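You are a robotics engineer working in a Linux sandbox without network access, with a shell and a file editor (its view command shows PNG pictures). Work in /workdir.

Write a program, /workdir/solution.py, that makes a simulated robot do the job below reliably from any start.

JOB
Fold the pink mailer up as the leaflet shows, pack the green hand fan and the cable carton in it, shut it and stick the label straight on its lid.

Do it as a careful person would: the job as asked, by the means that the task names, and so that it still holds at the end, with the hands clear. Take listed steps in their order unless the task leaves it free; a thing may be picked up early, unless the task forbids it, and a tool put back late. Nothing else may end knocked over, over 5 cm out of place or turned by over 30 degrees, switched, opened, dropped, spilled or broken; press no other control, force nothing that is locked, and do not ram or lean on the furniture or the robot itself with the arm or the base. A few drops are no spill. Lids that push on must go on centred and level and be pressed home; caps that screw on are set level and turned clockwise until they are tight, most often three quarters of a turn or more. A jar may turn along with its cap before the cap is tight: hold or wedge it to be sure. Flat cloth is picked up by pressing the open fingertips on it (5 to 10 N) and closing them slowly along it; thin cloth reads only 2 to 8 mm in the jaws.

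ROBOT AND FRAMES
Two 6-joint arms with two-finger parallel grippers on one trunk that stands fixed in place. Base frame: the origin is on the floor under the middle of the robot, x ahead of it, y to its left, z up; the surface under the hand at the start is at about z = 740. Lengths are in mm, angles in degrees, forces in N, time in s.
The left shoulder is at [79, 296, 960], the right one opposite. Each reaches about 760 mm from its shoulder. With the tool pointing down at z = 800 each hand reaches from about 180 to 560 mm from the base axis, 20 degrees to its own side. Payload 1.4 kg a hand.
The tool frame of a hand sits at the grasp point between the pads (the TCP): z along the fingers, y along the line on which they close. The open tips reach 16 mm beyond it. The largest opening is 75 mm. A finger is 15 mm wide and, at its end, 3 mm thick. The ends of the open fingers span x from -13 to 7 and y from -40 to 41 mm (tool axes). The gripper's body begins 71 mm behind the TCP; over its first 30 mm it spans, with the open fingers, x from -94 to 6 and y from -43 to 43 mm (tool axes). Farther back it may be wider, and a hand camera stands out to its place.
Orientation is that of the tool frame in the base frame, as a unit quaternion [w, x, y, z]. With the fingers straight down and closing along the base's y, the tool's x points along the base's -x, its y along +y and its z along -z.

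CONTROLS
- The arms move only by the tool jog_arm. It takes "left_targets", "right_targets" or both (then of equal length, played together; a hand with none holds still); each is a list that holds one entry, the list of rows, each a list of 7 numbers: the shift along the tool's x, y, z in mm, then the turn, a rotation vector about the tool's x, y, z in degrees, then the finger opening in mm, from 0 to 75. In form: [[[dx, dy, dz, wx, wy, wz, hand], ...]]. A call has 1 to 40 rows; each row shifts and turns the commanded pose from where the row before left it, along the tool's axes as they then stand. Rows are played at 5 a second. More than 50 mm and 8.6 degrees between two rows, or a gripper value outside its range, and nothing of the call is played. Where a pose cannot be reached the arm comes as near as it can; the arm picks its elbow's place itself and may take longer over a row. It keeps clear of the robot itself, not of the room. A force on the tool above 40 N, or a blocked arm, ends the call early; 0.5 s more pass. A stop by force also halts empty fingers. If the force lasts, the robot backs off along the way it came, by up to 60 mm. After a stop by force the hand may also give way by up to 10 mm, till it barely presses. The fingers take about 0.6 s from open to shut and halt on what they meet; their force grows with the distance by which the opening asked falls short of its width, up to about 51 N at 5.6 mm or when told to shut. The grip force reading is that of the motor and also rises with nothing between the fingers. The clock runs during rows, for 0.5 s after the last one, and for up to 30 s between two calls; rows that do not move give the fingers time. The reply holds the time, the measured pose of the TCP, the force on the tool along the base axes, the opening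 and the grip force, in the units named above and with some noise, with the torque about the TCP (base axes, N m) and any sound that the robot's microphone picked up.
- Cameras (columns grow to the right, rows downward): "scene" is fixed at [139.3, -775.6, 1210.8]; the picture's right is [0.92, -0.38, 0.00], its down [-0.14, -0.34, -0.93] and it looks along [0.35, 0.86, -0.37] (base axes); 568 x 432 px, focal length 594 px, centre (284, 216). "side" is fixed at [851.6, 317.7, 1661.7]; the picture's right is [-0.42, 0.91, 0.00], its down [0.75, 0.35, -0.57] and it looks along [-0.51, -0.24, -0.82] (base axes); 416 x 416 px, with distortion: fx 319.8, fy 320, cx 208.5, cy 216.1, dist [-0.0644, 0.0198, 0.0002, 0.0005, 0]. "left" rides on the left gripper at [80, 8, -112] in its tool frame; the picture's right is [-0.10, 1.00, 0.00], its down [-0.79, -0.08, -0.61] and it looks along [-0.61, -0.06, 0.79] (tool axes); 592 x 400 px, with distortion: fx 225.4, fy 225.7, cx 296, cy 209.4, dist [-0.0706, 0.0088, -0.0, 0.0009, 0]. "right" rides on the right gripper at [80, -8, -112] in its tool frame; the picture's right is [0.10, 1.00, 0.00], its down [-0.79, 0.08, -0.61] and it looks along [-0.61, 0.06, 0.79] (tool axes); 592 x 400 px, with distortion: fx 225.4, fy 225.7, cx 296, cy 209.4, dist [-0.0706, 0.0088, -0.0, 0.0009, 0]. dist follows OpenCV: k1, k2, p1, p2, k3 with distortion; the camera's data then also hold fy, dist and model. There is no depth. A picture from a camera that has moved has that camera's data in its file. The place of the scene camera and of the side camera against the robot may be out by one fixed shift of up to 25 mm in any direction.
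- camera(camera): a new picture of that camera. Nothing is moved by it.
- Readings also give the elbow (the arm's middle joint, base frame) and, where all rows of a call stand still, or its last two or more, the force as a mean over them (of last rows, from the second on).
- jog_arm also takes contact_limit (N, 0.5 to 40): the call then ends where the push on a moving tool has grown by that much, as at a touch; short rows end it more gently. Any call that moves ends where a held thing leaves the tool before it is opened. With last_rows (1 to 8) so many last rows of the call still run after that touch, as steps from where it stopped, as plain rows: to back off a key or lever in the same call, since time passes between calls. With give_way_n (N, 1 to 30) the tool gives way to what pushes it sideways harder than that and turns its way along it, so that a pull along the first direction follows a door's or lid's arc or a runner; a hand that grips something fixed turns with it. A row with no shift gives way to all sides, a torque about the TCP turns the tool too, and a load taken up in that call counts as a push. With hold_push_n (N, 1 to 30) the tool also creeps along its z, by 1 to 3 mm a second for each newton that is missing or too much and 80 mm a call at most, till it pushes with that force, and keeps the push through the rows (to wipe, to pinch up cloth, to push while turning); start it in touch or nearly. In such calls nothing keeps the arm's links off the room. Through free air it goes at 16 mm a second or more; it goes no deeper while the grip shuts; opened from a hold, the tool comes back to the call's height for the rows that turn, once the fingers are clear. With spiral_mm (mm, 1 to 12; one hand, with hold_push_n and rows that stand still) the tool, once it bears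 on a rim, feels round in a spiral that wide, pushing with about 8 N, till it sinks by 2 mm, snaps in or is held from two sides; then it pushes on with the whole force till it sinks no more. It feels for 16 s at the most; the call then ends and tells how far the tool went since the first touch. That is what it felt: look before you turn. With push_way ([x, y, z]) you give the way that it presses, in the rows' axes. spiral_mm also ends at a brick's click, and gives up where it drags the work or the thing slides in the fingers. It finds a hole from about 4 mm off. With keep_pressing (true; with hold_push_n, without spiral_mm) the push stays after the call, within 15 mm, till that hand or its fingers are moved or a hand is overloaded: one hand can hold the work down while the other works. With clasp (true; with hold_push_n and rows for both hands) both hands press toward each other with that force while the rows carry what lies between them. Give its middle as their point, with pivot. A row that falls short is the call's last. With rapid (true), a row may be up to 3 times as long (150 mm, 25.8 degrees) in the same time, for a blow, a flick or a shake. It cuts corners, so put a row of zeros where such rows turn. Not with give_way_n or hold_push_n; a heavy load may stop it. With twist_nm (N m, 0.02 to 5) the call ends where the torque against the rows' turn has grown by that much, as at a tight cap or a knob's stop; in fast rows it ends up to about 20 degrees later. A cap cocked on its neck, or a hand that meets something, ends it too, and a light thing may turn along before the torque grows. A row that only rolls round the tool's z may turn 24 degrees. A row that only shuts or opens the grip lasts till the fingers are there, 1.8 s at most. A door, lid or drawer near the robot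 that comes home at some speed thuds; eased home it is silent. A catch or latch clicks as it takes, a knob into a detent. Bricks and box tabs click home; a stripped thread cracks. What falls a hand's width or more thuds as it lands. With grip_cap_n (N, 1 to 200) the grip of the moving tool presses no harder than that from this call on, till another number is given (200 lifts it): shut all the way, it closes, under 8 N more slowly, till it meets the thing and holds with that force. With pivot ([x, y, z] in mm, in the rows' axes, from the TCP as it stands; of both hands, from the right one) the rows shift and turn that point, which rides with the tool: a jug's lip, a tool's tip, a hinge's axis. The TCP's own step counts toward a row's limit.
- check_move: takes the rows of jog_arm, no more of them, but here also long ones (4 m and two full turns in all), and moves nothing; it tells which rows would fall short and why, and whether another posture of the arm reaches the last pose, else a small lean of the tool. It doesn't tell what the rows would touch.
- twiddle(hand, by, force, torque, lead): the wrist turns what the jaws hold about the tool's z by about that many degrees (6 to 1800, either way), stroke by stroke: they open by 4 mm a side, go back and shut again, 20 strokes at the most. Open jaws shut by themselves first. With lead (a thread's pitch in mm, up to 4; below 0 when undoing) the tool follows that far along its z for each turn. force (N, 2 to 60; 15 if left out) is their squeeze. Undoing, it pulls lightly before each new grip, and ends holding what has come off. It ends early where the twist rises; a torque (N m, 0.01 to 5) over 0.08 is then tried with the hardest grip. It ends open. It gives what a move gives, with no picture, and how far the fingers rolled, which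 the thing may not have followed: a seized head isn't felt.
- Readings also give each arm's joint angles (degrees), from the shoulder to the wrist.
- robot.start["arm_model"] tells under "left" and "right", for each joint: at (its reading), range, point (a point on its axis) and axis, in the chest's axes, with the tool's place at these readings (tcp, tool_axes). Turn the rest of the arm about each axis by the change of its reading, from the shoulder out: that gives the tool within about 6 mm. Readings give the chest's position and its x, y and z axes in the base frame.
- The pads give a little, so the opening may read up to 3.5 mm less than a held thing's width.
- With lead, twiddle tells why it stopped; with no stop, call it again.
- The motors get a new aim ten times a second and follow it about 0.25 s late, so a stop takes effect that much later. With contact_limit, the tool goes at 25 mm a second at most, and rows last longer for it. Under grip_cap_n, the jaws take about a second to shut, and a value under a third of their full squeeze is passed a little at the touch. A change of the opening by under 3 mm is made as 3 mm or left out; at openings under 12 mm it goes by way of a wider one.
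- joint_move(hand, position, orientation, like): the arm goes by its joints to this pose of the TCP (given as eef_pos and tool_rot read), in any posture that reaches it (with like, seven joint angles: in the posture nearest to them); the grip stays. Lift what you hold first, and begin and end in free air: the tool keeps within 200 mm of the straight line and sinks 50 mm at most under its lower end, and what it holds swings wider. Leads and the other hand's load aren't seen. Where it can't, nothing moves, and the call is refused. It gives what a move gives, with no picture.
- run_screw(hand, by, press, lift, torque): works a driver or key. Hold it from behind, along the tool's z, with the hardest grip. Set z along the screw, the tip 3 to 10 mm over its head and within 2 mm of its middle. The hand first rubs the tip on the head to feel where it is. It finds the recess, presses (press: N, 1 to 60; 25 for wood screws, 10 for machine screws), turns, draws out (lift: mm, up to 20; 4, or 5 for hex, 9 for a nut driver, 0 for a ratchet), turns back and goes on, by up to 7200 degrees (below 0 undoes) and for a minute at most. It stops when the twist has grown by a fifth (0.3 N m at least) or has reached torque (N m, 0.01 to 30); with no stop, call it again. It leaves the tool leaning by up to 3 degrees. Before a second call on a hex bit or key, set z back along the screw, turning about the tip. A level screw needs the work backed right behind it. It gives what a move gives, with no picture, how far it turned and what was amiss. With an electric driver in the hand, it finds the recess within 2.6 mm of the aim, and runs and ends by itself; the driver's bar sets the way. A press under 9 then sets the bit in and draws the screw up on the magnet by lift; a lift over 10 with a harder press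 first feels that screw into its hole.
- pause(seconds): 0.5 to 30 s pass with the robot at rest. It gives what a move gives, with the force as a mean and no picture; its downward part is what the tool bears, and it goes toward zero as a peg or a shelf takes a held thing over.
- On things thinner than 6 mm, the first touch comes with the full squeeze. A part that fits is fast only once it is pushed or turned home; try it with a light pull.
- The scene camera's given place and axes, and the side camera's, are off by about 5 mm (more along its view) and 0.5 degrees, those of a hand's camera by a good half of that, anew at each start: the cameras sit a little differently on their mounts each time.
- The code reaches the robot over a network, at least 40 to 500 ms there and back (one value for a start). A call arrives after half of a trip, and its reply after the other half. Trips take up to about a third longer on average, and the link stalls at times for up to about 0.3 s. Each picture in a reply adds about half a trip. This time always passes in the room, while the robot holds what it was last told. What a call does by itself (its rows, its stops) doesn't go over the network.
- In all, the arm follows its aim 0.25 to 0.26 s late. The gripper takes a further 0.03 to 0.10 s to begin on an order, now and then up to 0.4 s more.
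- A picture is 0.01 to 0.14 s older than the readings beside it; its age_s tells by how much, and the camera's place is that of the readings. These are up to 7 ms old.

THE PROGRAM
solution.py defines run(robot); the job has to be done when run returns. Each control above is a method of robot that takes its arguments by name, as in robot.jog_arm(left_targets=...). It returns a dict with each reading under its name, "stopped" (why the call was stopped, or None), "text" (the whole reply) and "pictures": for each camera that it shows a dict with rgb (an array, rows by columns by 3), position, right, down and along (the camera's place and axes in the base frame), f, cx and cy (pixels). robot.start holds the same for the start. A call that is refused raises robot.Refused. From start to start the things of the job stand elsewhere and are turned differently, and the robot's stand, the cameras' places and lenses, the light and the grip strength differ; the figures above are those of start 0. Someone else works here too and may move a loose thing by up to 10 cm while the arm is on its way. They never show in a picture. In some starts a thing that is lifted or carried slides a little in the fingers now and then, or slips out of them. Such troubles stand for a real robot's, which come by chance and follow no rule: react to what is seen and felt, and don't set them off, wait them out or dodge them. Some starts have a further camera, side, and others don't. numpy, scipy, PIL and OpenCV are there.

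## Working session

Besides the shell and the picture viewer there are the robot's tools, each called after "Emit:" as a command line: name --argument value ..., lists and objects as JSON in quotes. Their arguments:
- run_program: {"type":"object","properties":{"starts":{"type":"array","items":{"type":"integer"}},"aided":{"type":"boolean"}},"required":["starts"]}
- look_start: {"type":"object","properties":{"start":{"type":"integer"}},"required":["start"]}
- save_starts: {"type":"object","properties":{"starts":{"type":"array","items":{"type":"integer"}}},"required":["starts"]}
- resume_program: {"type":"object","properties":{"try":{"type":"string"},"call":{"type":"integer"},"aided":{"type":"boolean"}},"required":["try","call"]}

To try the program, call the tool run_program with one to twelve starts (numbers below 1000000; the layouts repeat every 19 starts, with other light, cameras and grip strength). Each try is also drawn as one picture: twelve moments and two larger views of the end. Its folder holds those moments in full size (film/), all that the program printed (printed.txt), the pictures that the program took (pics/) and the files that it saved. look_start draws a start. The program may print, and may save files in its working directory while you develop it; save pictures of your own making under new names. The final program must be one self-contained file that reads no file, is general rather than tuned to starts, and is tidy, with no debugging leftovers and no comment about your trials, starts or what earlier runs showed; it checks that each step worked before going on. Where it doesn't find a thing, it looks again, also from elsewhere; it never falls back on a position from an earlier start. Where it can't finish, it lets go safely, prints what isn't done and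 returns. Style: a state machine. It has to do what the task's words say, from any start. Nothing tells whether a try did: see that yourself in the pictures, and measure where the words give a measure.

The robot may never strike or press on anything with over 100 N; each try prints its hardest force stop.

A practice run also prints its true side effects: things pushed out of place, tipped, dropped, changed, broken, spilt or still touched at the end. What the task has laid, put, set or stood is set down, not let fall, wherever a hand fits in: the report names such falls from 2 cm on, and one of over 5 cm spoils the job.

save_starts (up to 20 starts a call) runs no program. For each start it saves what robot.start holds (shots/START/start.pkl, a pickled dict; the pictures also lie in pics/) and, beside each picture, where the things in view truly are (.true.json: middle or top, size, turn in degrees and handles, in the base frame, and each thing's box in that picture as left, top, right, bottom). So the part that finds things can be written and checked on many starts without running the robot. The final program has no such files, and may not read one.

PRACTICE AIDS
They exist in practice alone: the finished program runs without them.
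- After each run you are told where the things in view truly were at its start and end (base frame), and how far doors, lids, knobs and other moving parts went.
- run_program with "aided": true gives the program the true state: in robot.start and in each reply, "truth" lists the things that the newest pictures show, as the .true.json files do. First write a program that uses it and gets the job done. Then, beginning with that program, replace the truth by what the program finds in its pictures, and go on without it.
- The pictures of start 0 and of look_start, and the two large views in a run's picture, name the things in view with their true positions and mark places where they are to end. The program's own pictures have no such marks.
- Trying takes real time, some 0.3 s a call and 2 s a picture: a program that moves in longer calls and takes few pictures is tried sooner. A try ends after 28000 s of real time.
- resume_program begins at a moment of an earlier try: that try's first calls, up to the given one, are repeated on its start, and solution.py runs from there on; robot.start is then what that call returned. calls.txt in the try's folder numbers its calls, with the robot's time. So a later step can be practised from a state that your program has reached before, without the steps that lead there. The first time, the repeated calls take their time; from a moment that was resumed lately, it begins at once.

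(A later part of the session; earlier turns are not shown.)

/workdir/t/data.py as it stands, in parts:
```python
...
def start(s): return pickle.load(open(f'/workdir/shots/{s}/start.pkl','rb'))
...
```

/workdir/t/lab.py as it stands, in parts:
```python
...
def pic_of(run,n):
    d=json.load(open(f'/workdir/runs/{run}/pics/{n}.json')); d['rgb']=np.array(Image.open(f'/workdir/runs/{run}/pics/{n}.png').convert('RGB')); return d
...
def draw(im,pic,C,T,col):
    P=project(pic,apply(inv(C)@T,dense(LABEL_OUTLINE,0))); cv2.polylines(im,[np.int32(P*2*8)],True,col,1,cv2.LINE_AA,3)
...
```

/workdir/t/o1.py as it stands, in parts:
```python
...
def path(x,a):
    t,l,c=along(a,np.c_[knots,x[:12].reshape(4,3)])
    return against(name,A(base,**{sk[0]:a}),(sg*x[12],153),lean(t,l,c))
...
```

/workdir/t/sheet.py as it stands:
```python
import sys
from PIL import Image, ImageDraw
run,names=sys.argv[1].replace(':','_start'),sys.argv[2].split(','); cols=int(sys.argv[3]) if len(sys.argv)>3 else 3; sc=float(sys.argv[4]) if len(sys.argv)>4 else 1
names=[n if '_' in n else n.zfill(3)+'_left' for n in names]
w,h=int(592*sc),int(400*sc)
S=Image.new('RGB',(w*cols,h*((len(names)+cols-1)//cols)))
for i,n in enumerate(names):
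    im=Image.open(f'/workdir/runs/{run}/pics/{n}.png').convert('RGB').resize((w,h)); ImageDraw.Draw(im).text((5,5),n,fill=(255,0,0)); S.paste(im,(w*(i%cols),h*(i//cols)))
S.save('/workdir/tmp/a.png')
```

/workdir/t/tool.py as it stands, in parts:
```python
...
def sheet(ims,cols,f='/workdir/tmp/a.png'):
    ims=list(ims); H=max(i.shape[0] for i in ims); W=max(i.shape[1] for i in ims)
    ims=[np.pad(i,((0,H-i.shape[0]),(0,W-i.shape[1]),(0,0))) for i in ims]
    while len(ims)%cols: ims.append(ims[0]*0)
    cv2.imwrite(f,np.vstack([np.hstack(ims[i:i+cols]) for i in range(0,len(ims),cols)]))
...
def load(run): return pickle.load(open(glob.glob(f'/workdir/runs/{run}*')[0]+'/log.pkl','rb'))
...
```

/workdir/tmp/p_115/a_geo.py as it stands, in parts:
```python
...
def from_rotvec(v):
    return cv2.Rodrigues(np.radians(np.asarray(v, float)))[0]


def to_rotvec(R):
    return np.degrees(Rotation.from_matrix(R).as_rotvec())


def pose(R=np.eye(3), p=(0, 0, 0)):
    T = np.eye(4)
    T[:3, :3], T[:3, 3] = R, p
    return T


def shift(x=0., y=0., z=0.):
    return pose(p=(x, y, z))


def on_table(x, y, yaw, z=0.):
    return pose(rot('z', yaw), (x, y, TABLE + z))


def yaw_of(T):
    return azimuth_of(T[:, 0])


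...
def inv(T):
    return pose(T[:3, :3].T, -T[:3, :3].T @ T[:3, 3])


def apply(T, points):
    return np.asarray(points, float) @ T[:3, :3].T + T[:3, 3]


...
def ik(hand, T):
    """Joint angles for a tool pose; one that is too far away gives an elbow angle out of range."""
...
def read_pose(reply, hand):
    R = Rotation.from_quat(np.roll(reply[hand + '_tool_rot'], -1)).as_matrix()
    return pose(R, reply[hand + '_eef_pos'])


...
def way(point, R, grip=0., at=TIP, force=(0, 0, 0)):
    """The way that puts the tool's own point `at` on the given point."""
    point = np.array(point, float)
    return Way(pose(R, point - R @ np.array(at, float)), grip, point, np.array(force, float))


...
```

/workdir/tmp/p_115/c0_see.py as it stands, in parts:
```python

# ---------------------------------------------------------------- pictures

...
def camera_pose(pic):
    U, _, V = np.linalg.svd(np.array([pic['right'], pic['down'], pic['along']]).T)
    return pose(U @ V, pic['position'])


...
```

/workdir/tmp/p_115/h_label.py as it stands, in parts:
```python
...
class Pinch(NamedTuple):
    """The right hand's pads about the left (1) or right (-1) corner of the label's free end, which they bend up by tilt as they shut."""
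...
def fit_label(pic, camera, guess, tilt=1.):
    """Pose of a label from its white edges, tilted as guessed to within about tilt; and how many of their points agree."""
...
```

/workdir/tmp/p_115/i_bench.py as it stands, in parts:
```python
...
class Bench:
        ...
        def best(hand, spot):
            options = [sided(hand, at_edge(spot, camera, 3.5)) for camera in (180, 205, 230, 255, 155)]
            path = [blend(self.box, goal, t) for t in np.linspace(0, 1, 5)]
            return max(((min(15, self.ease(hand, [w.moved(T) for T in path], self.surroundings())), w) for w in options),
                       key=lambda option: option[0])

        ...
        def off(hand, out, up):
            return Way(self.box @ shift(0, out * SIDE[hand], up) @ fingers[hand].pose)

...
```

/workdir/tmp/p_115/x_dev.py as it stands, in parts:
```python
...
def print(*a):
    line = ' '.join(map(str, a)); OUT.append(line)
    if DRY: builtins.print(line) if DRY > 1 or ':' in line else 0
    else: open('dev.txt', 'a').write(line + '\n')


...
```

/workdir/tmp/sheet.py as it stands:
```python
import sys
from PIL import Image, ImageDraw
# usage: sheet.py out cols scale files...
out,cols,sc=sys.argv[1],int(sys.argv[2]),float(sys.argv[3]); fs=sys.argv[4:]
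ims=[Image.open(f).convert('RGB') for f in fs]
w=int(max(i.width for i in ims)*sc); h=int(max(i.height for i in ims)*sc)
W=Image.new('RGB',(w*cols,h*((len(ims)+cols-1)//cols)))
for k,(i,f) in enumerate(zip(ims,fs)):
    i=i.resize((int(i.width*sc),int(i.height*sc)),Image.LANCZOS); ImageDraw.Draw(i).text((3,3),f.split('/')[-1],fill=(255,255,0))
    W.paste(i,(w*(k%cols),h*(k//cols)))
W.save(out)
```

```bash
cd /workdir; cat > t/lab4.py <<'E'
from lab import *
import glob
def feeder_pics(run):
    out=[]
    for f in sorted(glob.glob(f'/workdir/runs/{run}/pics/*_right.json'))[-12:]:
        d=json.load(open(f))
        if d['position'][1]<-120 and d['position'][2]<960 and d['along'][2]>-.75: out.append(os.path.basename(f)[:-5])
    return out
st=start(0); M=inv(read_pose(st,'right'))@camera_pose(st['pictures']['right'])
ims=[]
for run in sys.argv[1:]:
    for n in feeder_pics(run):
        pic=pic_of(run,n); C=camera_pose(pic); H=C@inv(M); best=None
        for tilt in (26,32,38):
          for sw in range(-36,25,6):
            for co in (1,-1):
                G=H@inv(Pinch(tilt,sw,co).way(32).pose)@shift(x=50)
                e=np.degrees(np.arccos(G[2,2]))+abs(G[2,3]-815)/3
                if best is None or e<best[0]: best=e,G,(tilt,sw,co)
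        e,G,p=best
        T,a=fit_label(pic,C,G,3); off=inv(G)@T
        print(run,n,p,round(e,1),G[:3,3].round(),round(yaw_of(G)),'|',a,off[:3,3].round(1),to_rotvec(off[:3,:3]).round(1),ik('right',H).round())
        im=cv2.resize(pic['rgb'][...,::-1].copy(),None,fx=2,fy=2); draw(im,pic,C,T,(0,0,255)); draw(im,pic,C,G,(0,255,0)); cv2.putText(im,run+' '+n,(310,20),0,.6,(0,255,255),2); ims.append(im[:500,300:800])
sheet(ims,4)
E
cd t; python3 lab4.py 115_start227 113_start189 114_start190 114_start207 115_start228 115_start218
```

```text
115_start227 635_right (32, 12, 1) 1.9 [ 507. -273.  818.] -21 | 47 [  0.8 -13.4   1.9] [-0.6 -0.8  0.6] [ 32.  24. 149. -46. 122. -60.]
115_start227 680_right (26, 6, 1) 7.4 [ 545. -260.  797.] -21 | 46 [38.9 19.8 -7.9] [ 0.8 -0.6  0.6] [ 33.  37. 136. -47. 131. -60.]
115_start227 725_right (26, 6, 1) 7.7 [ 567. -254.  794.] -27 | 51 [43.7  3.6 -9.6] [-0.1 -1.9  3.2] [ 34.  43. 124. -39. 136. -56.]
113_start189 359_right (38, -18, -1) 34.6 [321. -85. 750.] 102 | 9 [ 9.2 -0.6  0.5] [ 0.6  0.1 -7.1] [  5.  31. 126.   9.  51.   7.]
113_start189 604_right (32, 12, 1) 1.3 [ 505. -273.  817.] -22 | 55 [ 0.1 -6.9  1.7] [-0.6 -1.2  1.7] [ 32.  25. 149. -45. 123. -59.]
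114_start190 318_right (32, 6, -1) 24.8 [467.  29. 876.] 84 | 1 [-6.   0.  -0.5] [-0.   0.2  0. ] [12. 50. 68. 47. 38. 22.]
114_start190 337_right (38, -12, -1) 34.5 [316. -82. 749.] 99 | 14 [ -8.8 -34.   -0. ] [0.1 0.5 2. ] [  5.  33. 123.  15.  50.   6.]
114_start190 580_right (38, 6, 1) 6.2 [ 503. -304.  804.] -15 | 64 [ -1.5 -10.   -5.1] [-2.7  4.7 -2.7] [ 25.  24. 152. -45. 117. -66.]
114_start207 377_right (38, -18, -1) 29.8 [315. -83. 757.] 101 | 22 [-22.6 -34.6   5.8] [-0.4  1.2 -4. ] [  4.  31. 128.   7.  48.   7.]
114_start207 622_right (32, 18, 1) 1.4 [ 508. -251.  815.] -5 | 64 [ 4.4  9.4 -0.7] [ 2.5 -0.2  4.3] [ 23.  23. 161. -63.  97. -76.]
115_start228 316_right (32, 6, -1) 24.9 [463.  27. 877.] 83 | 7 [ 3.8 -2.4  0.4] [-0.  -0.1  7.3] [12. 49. 71. 46. 37. 22.]
115_start228 335_right (38, -12, -1) 35.6 [311. -82. 747.] 99 | 17 [-14.6 -34.9   1.3] [ 1.3  2.2 -0.8] [  5.  33. 124.  14.  51.   7.]
115_start228 576_right (38, -6, 1) 4.9 [ 500. -302.  808.] -14 | 64 [ 6.1 -8.6 -8.7] [-3.2  4.2 -3.7] [ 30.  26. 143. -28. 131. -58.]
115_start218 349_right (38, -18, -1) 27.9 [ 313. -144.  760.] 102 | 8 [3.3 0.7 0.2] [ 0.8 -0.2 -9.9] [ -7.  32. 124.  20.  46.  -9.]
115_start218 586_right (38, -6, -1) 36.5 [320.  13. 765.] 94 | 2 [-6.2 -0.  -0.4] [-0.   0.2  0.2] [ 22.  33. 112.  21.  60.  28.]
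115_start218 595_right (38, -6, -1) 35.7 [334.  13. 767.] 114 | 2 [-5.5  0.6 -1.1] [ 0.1  1.1 -1.1] [24. 49. 83. 46. 57.  5.]
115_start218 604_right (32, 12, -1) 3.5 [ 494. -379.  823.] 30 | 62 [-2.8  0.7  1.3] [ 0.  -0.7 -3.4] [-44.  46.  96.  35.  30.  11.]
```

View /workdir/tmp/a.png

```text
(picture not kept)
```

```bash
cd /workdir; cat > t/lab5.py <<'E'
from lab4 import *
E
cat > t/lab5.py <<'E'
from lab import *
st=start(0); M=inv(read_pose(st,'right'))@camera_pose(st['pictures']['right'])
pic=pic_of('115_start227','635_right'); C=camera_pose(pic); G=C@inv(M)@inv(Pinch(32,12,1).way(32).pose)@shift(x=50)
T0,a=fit_label(pic,C,G,3); rng=np.random.default_rng(0)
for i in range(8):
    g=T0@pose(from_rotvec(rng.normal(0,1,3)),rng.normal(0,2.5,3)); T,a=fit_label(pic,C,g,3); print(a,(inv(T0)@T)[:3,3].round(1))
E
(cd t; python3 lab5.py); ls runs/115_start220/pics | grep png | awk -F_ '$1>420 && $1<560' | tr '\n' ' '; cat p/c0_see.py | sed -n 1,90p
```

```text
46 [-1.3 -1.1  0.6]
46 [-3.  -2.7  1.4]
49 [18.4 17.  -8.1]
46 [-2.3 -1.9  1. ]
46 [-2.2 -1.9  1. ]
51 [ 24.1  22.4 -10.6]
46 [-2.5 -1.9  1.1]
45 [-6.9 -6.   3. ]
422_scene.png 423_side.png 424_left.png 427_left.png 453_left.png 461_left.png 462_left.png 469_left.png 472_left.png 480_left.png 481_left.png 488_left.png 495_left.png 501_right.png 508_scene.png 509_side.png 510_left.png 511_right.png 518_right.png 523_left.png 531_scene.png 532_side.png 533_right.png 534_left.png 539_right.png 544_left.png 551_scene.png 552_side.png 553_left.png 
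# ---------------------------------------------------------------- pictures

TABLE_COLOUR = np.array([46., 90, 74])


class View:
    """A picture sorted by colour, with the opening of the hand that took it."""

    def __init__(self, name, pic, reply):
        self.name, self.pic = name, pic
        self.width = reply.get(name + '_width')
        rgb = pic['rgb'].astype(np.float32)
        self.pinkness, self.light = rgb[..., 0] - rgb[..., 1], rgb.mean(2)
        smooth = cv2.blur(rgb, (3, 3))
        r, g, b = smooth.transpose(2, 0, 1)
        glaring = (r > 248) & (r - g > 13) & (b - g > 3)
        self.redness = np.maximum((r - g) / (r + g + 20), np.where(glaring, .1, -1))
        pink = (self.redness > .055) & (b > .86 * g)
        green = (g > 1.35 * r) & (g > b) & (b > 1.2 * r) & (g > 35)
        if green.mean() > .02:
            r, g, b = (smooth * TABLE_COLOUR / np.median(smooth[green], 0)).transpose(2, 0, 1)
        self.pink = pink & (r > 70)
        green = (g > 1.17 * r + 2) & ~pink
        self.fan = green & (g > 1.17 * b) & (b < 1.2 * r) & (g > 55)
        self.teal = green & (b > .94 * g) & (b < 1.15 * g) & (g > 1.6 * r) & (g > 60)
        self.table = green & (b < .94 * g) & ~self.fan
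        self.white = (np.minimum(r, b) > 105) & ~green & ~pink
        self.dim = ~(green | self.pink | self.white)
        washed_out = (smooth[..., 1] > 235) & (self.redness < .006) & (cv2.dilate(np.uint8(self.fan), np.ones((51, 51))) > 0)
        patches = cv2.connectedComponents(np.uint8(washed_out | self.fan))[1]
        self.fan |= np.isin(patches, patches[cv2.erode(np.uint8(self.fan), np.ones((3, 3))) > 0])

    def evidence(self, thing):
        """How much each pixel speaks for the thing or against it; what may be the robot does so less."""
        own = {'mailer': self.pink, 'fan': self.fan, 'carton': self.white | self.teal, 'label': self.white}[thing]
        return np.select([own, self.dim, self.white], [1, 0, -.5], -1).astype(np.float32)

    def contents(self, thing, opening):
        """The pixels in the box's opening that show a thing, tinted as it is by the card round it."""
        green = (self.redness < -.02) & ~self.teal & opening
        pale = (self.redness < .55 * np.median(self.redness[opening & self.pink])) & (self.light > 50) & opening & ~green
        return green if thing == 'fan' else cv2.morphologyEx(np.uint8(pale), cv2.MORPH_OPEN, np.ones((9, 9))) > 0


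def camera_pose(pic):
    U, _, V = np.linalg.svd(np.array([pic['right'], pic['down'], pic['along']]).T)
    return pose(U @ V, pic['position'])


def project(pic, points):
    """Pixels of points given in the camera's frame."""
    z = np.maximum(points[..., 2], 1e-3)
    x, y = np.clip(points[..., 0] / z, -2.2, 2.2), np.clip(points[..., 1] / z, -2.2, 2.2)
    if 'dist' in pic:
        k1, k2, p1, p2, k3 = pic['dist']
        r2 = x * x + y * y
        f = 1 + k1 * r2 + k2 * r2 ** 2 + k3 * r2 ** 3
        x, y = x * f + 2 * p1 * x * y + p2 * (r2 + 2 * x * x), y * f + p1 * (r2 + 2 * y * y) + 2 * p2 * x * y
    return np.stack([pic['f'] * x + pic['cx'], pic.get('fy', pic['f']) * y + pic['cy']], -1)


def at_pixels(image, pixels, outside=0.):
    return map_coordinates(image.astype(np.float32, copy=False), [pixels[..., 1], pixels[..., 0]], order=1, cval=outside)


def silhouette(pic, shapes, convex=False):
    """Mask of polygons, or of the hulls of point sets, given in the camera's frame."""
    mask = np.zeros(pic['rgb'].shape[:2], np.uint8)
    corners = np.int32(project(pic, np.vstack(shapes)) * 8)
    for shape, outline in zip(shapes, np.split(corners, np.cumsum([len(s) for s in shapes]))):
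        if shape[:, 2].max() > 10:
            cv2.fillPoly(mask, [cv2.convexHull(outline) if convex else outline], 1, shift=3)
    return mask


def overlap(evidence, mask):
    return cv2.mean(evidence, mask)[0] * cv2.countNonZero(mask)


def climb(score, x, steps, halvings):
    """Pattern search for the greatest score."""
    x, steps = np.array(x, float), np.array(steps, float)
    best = score(x)
    for _ in range(halvings):
        better = True
        while better:
            better = False
            for step in np.vstack([np.diag(steps), -np.diag(steps)]):
                value = score(x + step)
```

```bash
cd /workdir; for f in runs/1[01]*/dev.txt; do a=$(grep -h "^held fan" $f | tail -1); b=$(grep -h "^   fan" $f | head -1); c=$(tail -1 $f | cut -c1-60); d=$(grep -h "check lid" $f | tail -1 | cut -c1-40); [ -n "$a" ] && echo "$(echo $f | cut -d/ -f2) | $a | $b | $d | $c"; done | tail -50
```

```text
100_start76 | held fan 0.61 [ 2.5 -2. ] 0 |  |  | fan[-151.  374.   21.] yaw0 tilt4 carton[130. 332.   9.] yaw
100_start78 | held fan 0.34 [3.5 1. ] 0 |    fan[-1.  5. 24.] yaw178 tilt4 | #379 check lid=89/88 tuck=87/92 box[385. | fan?[-1.  6. 24.] yaw178 tilt4 carton?[ 4. 56. 40.] yaw0 til
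100_start79 | held fan 0.25 [4. 1.] 2 |    fan[-4. -1. 24.] yaw-180 tilt4 | #314 check lid=88/91 tuck=87/88 box[381. | fan?[-5. -0. 24.] yaw-180 tilt4 carton?[ 4. 51. 40.] yaw1 ti
100_start82 | held fan 0.19 [1. 1.] 2 |  |  | fan[137. 448.  21.] yaw-91 tilt4 carton[276. 366.   9.] yaw-
100_start83 | held fan 0.4 [3.5 1. ] 0 |    fan[-1.  3. 24.] yaw179 tilt4 | #329 check lid=87/88 tuck=88/92 box[384. | fan?[-1.  6. 24.] yaw179 tilt4 carton?[-1. 57. 40.] yaw0 til
100_start85 | held fan 0.29 [ 8.5 -0. ] -1 |    fan[-3.  7. 24.] yaw179 tilt4 | #335 check lid=86/87 tuck=89/92 box[369. | fan?[-3.  9. 24.] yaw-180 tilt4 carton?[ 0. 53. 41.] yaw-180
100_start86 | held fan 0.24 [11.   0.5] 1 |    fan[-1.  2. 24.] yaw179 tilt4 | #356 check lid=87/91 tuck=88/88 box[387. | fan?[-1.  4. 24.] yaw179 tilt4 carton?[ 4. 50. 40.] yaw-180 
100_start88 | held fan 0.27 [0.5 0.5] 2 |    fan[ 1.  8. 24.] yaw179 tilt4 | #340 check lid=91/87 tuck=85/92 box[386. | fan?[-0. 10. 24.] yaw179 tilt4 carton?[ 6. 55. 40.] yaw-1 ti
100_start89 | held fan 0.16 [4.5 2. ] 1 |  |  | fan[163. 411.  21.] yaw-90 tilt4 carton[-153.  349.    9.] y
100_start90 | held fan 0.4 [ 6.  -0.5] 0 |    fan[-2.  7. 24.] yaw-179 tilt4 | #319 check lid=89/87 tuck=87/92 box[376. | fan?[-3.  9. 24.] yaw-179 tilt4 carton?[ 0. 53. 41.] yaw0 ti
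100_start91 | held fan 0.27 [14.  0.] 0 |    fan[-3.  9. 24.] yaw178 tilt4 | #356 check lid=90/88 tuck=86/92 box[371. | fan?[-1.  8. 24.] yaw178 tilt4 carton?[-2. 53. 40.] yaw-1 ti
100_start94 | held fan 0.4 [9. 1.] 0 |    fan[-2.  4. 24.] yaw178 tilt4 | #411 check lid=88/88 tuck=86/92 box[387. | fan?[-3.  6. 24.] yaw179 tilt4 carton?[ 0. 53. 40.] yaw-180 
102_start100 | held fan 0.27 [4.5 1. ] 1 |    fan[ 3.  4. 24.] yaw179 tilt4 | #353 check lid=87/88 tuck=87/92 box[380. | fan?[ 1. 10. 24.] yaw-180 tilt4 carton?[-158.  227.   40.] y
102_start101 | held fan 0.27 [39.  3.] 0 |    fan[-5.  7. 24.] yaw-180 tilt4 | #485 check lid=87/87 tuck=89/92 box[375. | fan?[-6.  8. 24.] yaw-179 tilt4 carton?[23. 51. 32.] yaw-2 t
102_start103 | held fan 0.23 [12.  1.] 0 |    fan[-3.  9. 24.] yaw179 tilt4 |  | fan[14. 10. 24.] yaw179 tilt4 carton[19. 53. 41.] yaw178 til
102_start104 | held fan 0.31 [10.  0.] 0 |    fan[-3.  5. 24.] yaw179 tilt4 | #335 check lid=87/88 tuck=89/92 box[366. | fan?[-4.  7. 24.] yaw179 tilt4 carton?[-0. 52. 40.] yaw-179 
102_start105 | held fan 0.15 [ 6.5 10.5] 8 |    fan[-3.  7. 24.] yaw178 tilt4 | #365 check lid=87/87 tuck=88/93 box[377. | fan?[-2.  7. 24.] yaw178 tilt4 carton?[ 0. 55. 41.] yaw0 til
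102_start106 | held fan 0.26 [ 4.5 -1. ] 0 |    fan[-1.  5. 24.] yaw179 tilt4 | #361 check lid=87/88 tuck=89/92 box[368. | fan?[-2.  7. 24.] yaw-179 tilt4 carton?[ 7. 51. 41.] yaw-1 t
102_start111 | held fan 0.37 [ 9.5 -1. ] 0 |    fan[-4.  8. 24.] yaw179 tilt4 | #335 check lid=87/87 tuck=88/92 box[375. | fan?[-3.  9. 24.] yaw179 tilt4 carton?[ 4. 52. 41.] yaw179 t
102_start112 | held fan 0.5 [10.5  8. ] 7 |    fan[-0.  8. 24.] yaw-178 tilt4 | #356 check lid=98/87 tuck=88/92 box[380. | fan?[-2.  9. 24.] yaw-178 tilt4 carton?[ 0. 51. 41.] yaw0 ti
102_start95 | held fan 0.37 [ 3.5 -0. ] 0 |    fan[ 0. -1. 24.] yaw179 tilt4 | #316 check lid=104/88 tuck=89/92 box[373 | fan?[ 8.  2. 24.] yaw178 tilt4 carton?[37. 47. 33.] yaw176 t
102_start96 | held fan 0.32 [ 8.5 -0. ] 1 |    fan[-5.  8. 24.] yaw178 tilt4 | #444 check lid=88/88 tuck=89/91 box[393. | fan?[-8. 10. 24.] yaw-169 tilt4 carton?[22. 55. 29.] yaw177 
102_start98 | held fan 0.38 [7.  2.5] 1 |    fan[-4.  7. 24.] yaw177 tilt4 | #321 check lid=86/87 tuck=88/92 box[378. | fan?[32. 26. 24.] yaw-168 tilt4 carton?[27. 70. 41.] yaw13 t
102_start99 | held fan 0.34 [ 7. -0.] -1 |    fan[-0.  7. 24.] yaw179 tilt4 | #329 check lid=87/87 tuck=88/92 box[374. | fan?[-0. 11. 24.] yaw179 tilt4 carton?[ 3. 56. 40.] yaw-180 
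105_start114 | held fan 0.38 [8. 1.] 0 |    fan[-1.  5. 24.] yaw178 tilt4 | #334 check lid=86/87 tuck=88/92 box[375. | fan?[ 8.  8. 24.] yaw176 tilt4 carton?[14. 53. 40.] yaw178 t
105_start116 | held fan 0.46 [4. 1.] 0 |    fan[ 2.  3. 24.] yaw178 tilt4 | #336 check lid=86/88 tuck=89/92 box[397. | fan?[ 2.  5. 24.] yaw177 tilt4 carton?[10. 54. 40.] yaw-180 
105_start119 | held fan 0.08 [2.5 1. ] 1 |    fan[-3.  4. 24.] yaw179 tilt4 | #350 check lid=87/88 tuck=88/92 box[382. | fan?[-3.  5. 24.] yaw-180 tilt4 carton?[ 3. 53. 40.] yaw0 ti
105_start121 | held fan 0.38 [ 5.5 -0. ] 1 |    fan[-2.  8. 24.] yaw178 tilt4 | #329 check lid=87/87 tuck=88/92 box[384. | fan?[-1.  9. 24.] yaw177 tilt4 carton?[ 2. 54. 40.] yaw-180 
105_start122 | held fan 0.3 [6.  0.5] 1 |    fan[ 0.  8. 24.] yaw179 tilt4 | #331 check lid=87/87 tuck=88/92 box[379. | fan?[-1.  9. 24.] yaw179 tilt4 carton?[ 0. 53. 41.] yaw-180 
105_start124 | held fan 0.31 [4. 5.] 4 |    fan[ 1. -1. 24.] yaw-179 tilt4 | #361 check lid=87/91 tuck=88/88 box[382. | fan?[ 0.  0. 24.] yaw-179 tilt4 carton?[ 5. 53. 40.] yaw1 ti
105_start126 | held fan 0.4 [9.5 1. ] 1 |    fan[-4.  6. 24.] yaw178 tilt4 | #323 check lid=86/87 tuck=88/92 box[381. | fan?[-1.  9. 24.] yaw178 tilt4 carton?[ 4. 54. 40.] yaw0 til
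105_start127 | held fan 0.18 [8.  0.5] 1 |    fan[-3.  9. 24.] yaw-180 tilt4 | #349 check lid=87/88 tuck=88/92 box[381. | fan?[-1.  6. 24.] yaw-180 tilt4 carton?[ 4. 51. 40.] yaw-179
105_start128 | held fan 0.38 [5.5 0. ] 0 |    fan[-0.  4. 24.] yaw-179 tilt4 | #333 check lid=87/91 tuck=88/88 box[374. | fan?[-1.  1. 24.] yaw-180 tilt4 carton?[-1. 48. 40.] yaw-2 t
105_start129 | held fan 0.27 [12. -0.] 0 |    fan[-4.  7. 24.] yaw179 tilt4 | #373 check lid=88/86 tuck=90/93 box[376. | fan?[-1. -9. 24.] yaw-178 tilt3 carton?[-2. 40. 42.] yaw3 ti
105_start131 | held fan 0.11 [ 9. -0.] 0 |    fan[-2. 10. 24.] yaw178 tilt4 | #379 check lid=87/87 tuck=89/92 box[372. | fan?[-4. 10. 24.] yaw-180 tilt4 carton?[23. 50. 33.] yaw-179
105_start132 | held fan 0.27 [7.5 1. ] 0 |    fan[-3. 10. 24.] yaw-178 tilt4 | #342 check lid=87/87 tuck=88/92 box[392. | fan?[-5. 10. 24.] yaw-179 tilt4 carton?[23. 50. 32.] yaw-174
111_start133 | held fan 0.41 [6. 1.] 1 |    fan[ 0. -1. 24.] yaw-180 tilt4 | #345 check lid=87/91 tuck=88/88 box[372. | fan?[ 0. -1. 24.] yaw-180 tilt4 carton?[ 2. 53. 40.] yaw-180
111_start134 | held fan 0.31 [5. 0.] 0 |    fan[-3. -3. 24.] yaw179 tilt4 | #347 check lid=87/90 tuck=88/89 box[384. | fan?[-4. -3. 24.] yaw-180 tilt0 carton?[ 3. 46. 44.] yaw-180
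111_start136 | held fan 0.38 [7. 0.] 0 |    fan[-3. -2. 24.] yaw179 tilt4 | #345 check lid=87/91 tuck=88/88 box[384. | fan?[-3. -2. 24.] yaw179 tilt4 carton?[-2. 52. 40.] yaw0 til
111_start137 | held fan 0.37 [10.   0.5] 2 |    fan[ 0. -2. 24.] yaw-180 tilt4 | #343 check lid=87/90 tuck=88/89 box[385. | fan?[ 1. -7. 24.] yaw-180 tilt0 carton?[-5. 46. 44.] yaw178 
111_start139 | held fan 0.27 [6.5 1. ] 1 |    fan[ 1. -2. 24.] yaw179 tilt4 | #418 check lid=105/90 tuck=89/89 box[379 | fan?[ 1. -4. 24.] yaw179 tilt0 carton?[-5. 47. 44.] yaw0 til
111_start142 | held fan 0.41 [9.5 1. ] 0 |    fan[-2.  2. 24.] yaw-178 tilt4 | #375 check lid=86/88 tuck=88/92 box[384. | fan?[-2.  3. 24.] yaw-179 tilt4 carton?[ 1. 51. 40.] yaw-180
111_start144 | held fan 0.4 [13.5 -1. ] -1 |    fan[-3.  3. 24.] yaw-179 tilt4 | #370 check lid=86/91 tuck=88/88 box[369. | fan?[-2.  2. 24.] yaw-179 tilt4 carton?[-1. 50. 40.] yaw-3 t
111_start147 | held fan 0.41 [4. 0.] 0 |    fan[ 1.  0. 24.] yaw179 tilt4 | #332 check lid=86/91 tuck=88/88 box[373. | fan?[-0.  1. 24.] yaw-180 tilt4 carton?[-5. 52. 40.] yaw1 ti
111_start148 | held fan 0.16 [5.5 1. ] 2 |    fan[-2. -2. 24.] yaw179 tilt4 | #364 check lid=87/91 tuck=89/88 box[383. | fan?[-2. -1. 24.] yaw179 tilt4 carton?[-7. 53. 40.] yaw1 til
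111_start149 | held fan 0.37 [4. 1.] 1 |    fan[-3. -0. 24.] yaw179 tilt4 | #331 check lid=87/91 tuck=88/88 box[379. | fan?[-3. -0. 24.] yaw178 tilt4 carton?[ 0. 50. 40.] yaw-179 
111_start150 | held fan 0.22 [5.5 0. ] 1 |    fan[-1. -2. 24.] yaw179 tilt4 | #359 check lid=99/91 tuck=89/88 box[368. | fan?[-2. -1. 24.] yaw-180 tilt4 carton?[-4. 50. 40.] yaw0 ti
111_start151 | held fan 0.22 [6.5 1.5] 0 |    fan[-4.  2. 24.] yaw179 tilt4 | #330 check lid=87/91 tuck=88/88 box[378. | fan?[-6.  4. 24.] yaw178 tilt4 carton?[-3. 53. 40.] yaw179 t
```

```bash
cd /workdir; python3 t/sheet.py 115:220 453,461,462,469,481,488 3 1; cat > t/m3.py <<'E'
from v import *
import glob
for f in sorted(glob.glob('/workdir/runs/111*/log.pkl')):
    L=pickle.load(open(f,'rb')); out=[]
    for l in L:
        if 'pack' in l['stack'] and 'park' not in l['stack'] and 'fan' in l['things'] and ('put' in l['stack'] or 'in_box' in l['stack']):
            B=on_table(*np.array(l['tbox'])[[0,1,3]]); t=l['things']['fan']; out.append(f"{l['call'][:3]}{apply(inv(B),t['centre']).round()}t{t['tilt']}")
    print(f.split('/')[-2],*out[:5])
E
cd t; python3 m3.py; cat dry.py | head -70
```

```text
111_start133 cam[ -1.  -5. 126.]t9 jog[-3. -2. 30.]t9 jog[ 0. -1. 24.]t4 jog[ 0. -1. 24.]t4 cam[ 0. -1. 24.]t4
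111_start134 cam[ -7.  -7. 124.]t10 jog[-7. -2. 32.]t10 jog[-3. -3. 24.]t4 jog[-3. -3. 24.]t4 cam[-3. -3. 24.]t4
111_start136 cam[ -6.  -8. 121.]t10 jog[-5. -3. 30.]t10 jog[-3. -2. 24.]t4 jog[-3. -2. 24.]t4 cam[-3. -2. 24.]t4
111_start137 cam[ -3. -11. 123.]t10 jog[-3. -2. 28.]t10 jog[ 0. -2. 24.]t4 jog[ 0. -2. 24.]t4 cam[ 0. -2. 24.]t4
111_start139 cam[ -3.  -8. 125.]t11 jog[-3. -2. 33.]t11 jog[ 1. -2. 24.]t4 jog[ 1. -2. 24.]t4 cam[ 1. -2. 24.]t4
111_start142 cam[ -2.  -8. 120.]t9 jog[-4.  1. 31.]t9 jog[-2.  2. 24.]t4 jog[-2.  2. 24.]t4 cam[-2.  2. 24.]t4
111_start144 cam[ -4. -11. 121.]t9 jog[-5.  2. 31.]t9 jog[-3.  3. 24.]t4 jog[-3.  3. 24.]t4 cam[-3.  3. 24.]t4
111_start147 cam[ -1.  -4. 123.]t10 jog[-4. -0. 29.]t10 jog[ 1.  0. 24.]t4 jog[ 1.  0. 24.]t4 cam[ 1.  0. 24.]t4
111_start148 cam[ -4.  -8. 122.]t10 jog[-5. -2. 31.]t10 jog[-2. -2. 24.]t4 jog[-2. -2. 24.]t4 cam[-2. -2. 24.]t4
111_start149 cam[ -4.  -4. 122.]t10 jog[-5. -1. 30.]t10 jog[-3. -0. 24.]t4 jog[-3. -0. 24.]t4 cam[-3. -0. 24.]t4
111_start150 cam[ -5.  -8. 125.]t9 jog[-2. -2. 33.]t10 jog[-1. -2. 24.]t4 jog[-1. -2. 24.]t4 cam[-1. -2. 24.]t4
111_start151 cam[ -6.  -7. 124.]t11 jog[-7.  2. 32.]t11 jog[-4.  2. 24.]t4 jog[-4.  2. 24.]t4 cam[-4.  2. 24.]t4
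"usage: dry.py layouts [verbose]; kinematic run of the whole job with true places"
import sys,pickle,os,builtins
sys.path.insert(0,'/workdir/t'); import data as T, numpy as np, time
g={'__name__':'sol'}; exec(compile(open(os.environ.get('SOL','/workdir/solution.py')).read(),'solution.py','exec'),g); g['DRY']=2 if len(sys.argv)>2 else 1; g['RESUME']=False; g['STOP']=os.environ.get('STOP'); g['TRIES']=1; worst={}
class Fake:
    Refused=KeyboardInterrupt
    def __init__(s,n): s.start=T.start(n); s.start.pop('truth',0); s.t=0; s.last={}; s.w={}
    def __getattr__(s,k):
        def call(**kw):
            if k=='check_move': return dict(text='every row is in reach')
            j=s.job; r=dict(s.start,stopped=None,text='time: 0',truth=[]); s.t+=.5+.2*max([len(v[0]) for a,v in kw.items() if a.endswith('targets')],default=0); r['time_s']=s.t
            for h in T.HANDS:
                A=j.arms.aim[h]
                for x in kw.get(h+'_targets',[[]])[0]: A=A@T.pose(T.from_rotvec(x[3:6]),x[:3])
                A=s.last.get(h,A); gr=kw[h+'_targets'][0][-1][6] if h+'_targets' in kw else j.arms.grip[h]; r[h+'_eef_pos']=A[:3,3]; r[h+'_tool_rot']=np.roll(T.Rotation.from_matrix(A[:3,:3]).as_quat(),1); r[h+'_width']=max(gr,s.w.get(h,8.5))
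            j.arms.clicks+=2
            return r
        return call
D=g['Dev']; J=g['Job']; init=D.__init__
def init2(s,r): fake.job=s; init(s,r)
D.__init__=init2
follow=g['Arms'].follow; travel=g['Arms'].travel; true={}
def follow2(s,ways,*a,**k):
    f=sys._getframe(1)
    while f.f_code.co_name in('do','follow2'): f=f.f_back
    name=f.f_code.co_name; j=fake.job; w=worst.setdefault(name,dict(lim=(99,),hand=(99,),plate=(99,),goods=(99,),feeder=(99,),q1=(99,),lean=(99,)))
    for i in range(min(map(len,ways.values()))):
        for h in ways: true[h]=(ways[h][i].pose,ways[h][i].grip)
        B={h:T.arm_balls(h,T.ik(h,true.get(h,(s.where(h),))[0]),true.get(h,(0,s.grip[h]))[1]) for h in T.HANDS}
        w['hand']=min(w['hand'],(T.clearances(*B['left'],[],B['right']).min(),))
        for h in ways:
            q=T.ik(h,s.aim_for(h,ways[h][i])); w['lim']=min(w['lim'],(T.joint_margin(q),h[0],str(q.round())))
            w['q1']=min(w['q1'],(74-q[1],h[0])); C=s.tracker.command(h,ways[h][i].pose); w['lean']=min(w['lean'],(-T.norm(T.to_rotvec((T.inv(C)@g['within_reach'](h,C))[:3,:3])),h[0]))
            w['plate']=min(w['plate'],(T.clearances(*T.arm_balls(h,q,ways[h][i].grip),T.FURNITURE[1:]).min(),h[0]))
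            gaps=T.clearances(*B[h],j.surroundings()[5:])[0]
            if name not in('peel_label',): w['feeder']=min(w['feeder'],(gaps[:2].min(),h[0]))
            if name not in('pick','pull','put') and len(gaps)>2: w['goods']=min(w['goods'],(gaps[2:].min(),h[0]))
    for h in ways: fake.last[h]=s.tracker.command(h,ways[h][-1].pose)
    follow(s,ways,*a,**k)
def travel2(s,h,w,*a,**k):
    fake.last.pop(h,0); true.pop(h,0); t=time.time()
    try: travel(s,h,w,*a,**k)
    except g['Trouble']:
        pickle.dump((h,T.ik(h,s.where(h)),T.ik(h,w.pose),max(w.grip,s.grip[h]),s.load[h],[tuple(b) for b in a[0]],s.balls(T.OTHER[h])),open(f'/workdir/tmp/fail{N}.pkl','wb')); raise
    if time.time()-t>8: print('slow plan %.0f s'%(time.time()-t),sys._getframe(2).f_code.co_name)
g['Arms'].follow=follow2; g['Arms'].travel=travel2
D.look=D.find_mailer=D.sight=D.recover=lambda s,*a,**k:None; D.views=lambda s,*a:[]
def check(s,h):
    for k,v in s.expected.items(): s.tracker.expect(k,v)
D.lag=lambda s,h:0
D.check=check
pick=J.pick
def pick2(s,name,grasp): fake.w['left']=g['GOODS'][name].width; pick(s,name,grasp); fake.w["left"]=8.5
J.pick=pick2
D.locate=lambda s,n,*a:T.shift(x=-125)@s.things[n]
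g['fit_label']=lambda p,c,guess,*a:(guess,60); g['fit_goods']=lambda t,v,n,guess:(guess,1)
D.in_box=lambda s,n:s.goto('left',g['OVER_BOX']) or True
class V:
    def __init__(s,n): s.name=n; s.pic=fake.start['pictures'][n]; s.white=np.ones(s.pic['rgb'].shape[:2])
D.view=lambda s,n:V(n)
def survey(s):
    t=s.tracker; rng=np.random.default_rng(N+RAND); tr=T.truth(N); b=tr['pink mailer']; t.place([*b['centre'][:2],T.wrap(b['yaw']+90)],3); at=lambda k,a,z=0:T.on_table(*tr[k]['centre'][:2],tr[k]['yaw']+a,z)
    views=[g['View'](k,p,fake.start) for k,p in fake.start['pictures'].items()]
    for w in [g['LOOKOUTS'][0],*g['CLOSE_LOOKS'],g['LOOKOUTS'][1]]:
        for h in sorted(T.HANDS,key=lambda h:-T.SIDE[h]*s.arms.reading(h)[1,3]): s.arms.travel(h,g['sided'](h,w),s.surroundings())
    s.things={'fan':at('green hand fan',90),'carton':at('cable carton',0)}; s.feeder=at('label',90,75); s.plan_work(views)
    if RAND:
        for h in T.HANDS: t.x[t.ERRORS[h]]+=rng.normal(0,1,21)*np.sqrt(np.diag(t.P))[t.ERRORS[h]]
    s.rng=rng; return 'clear_table'
J.survey=survey; RAND=int(os.environ.get('RAND',0)); drag=J.drag
```

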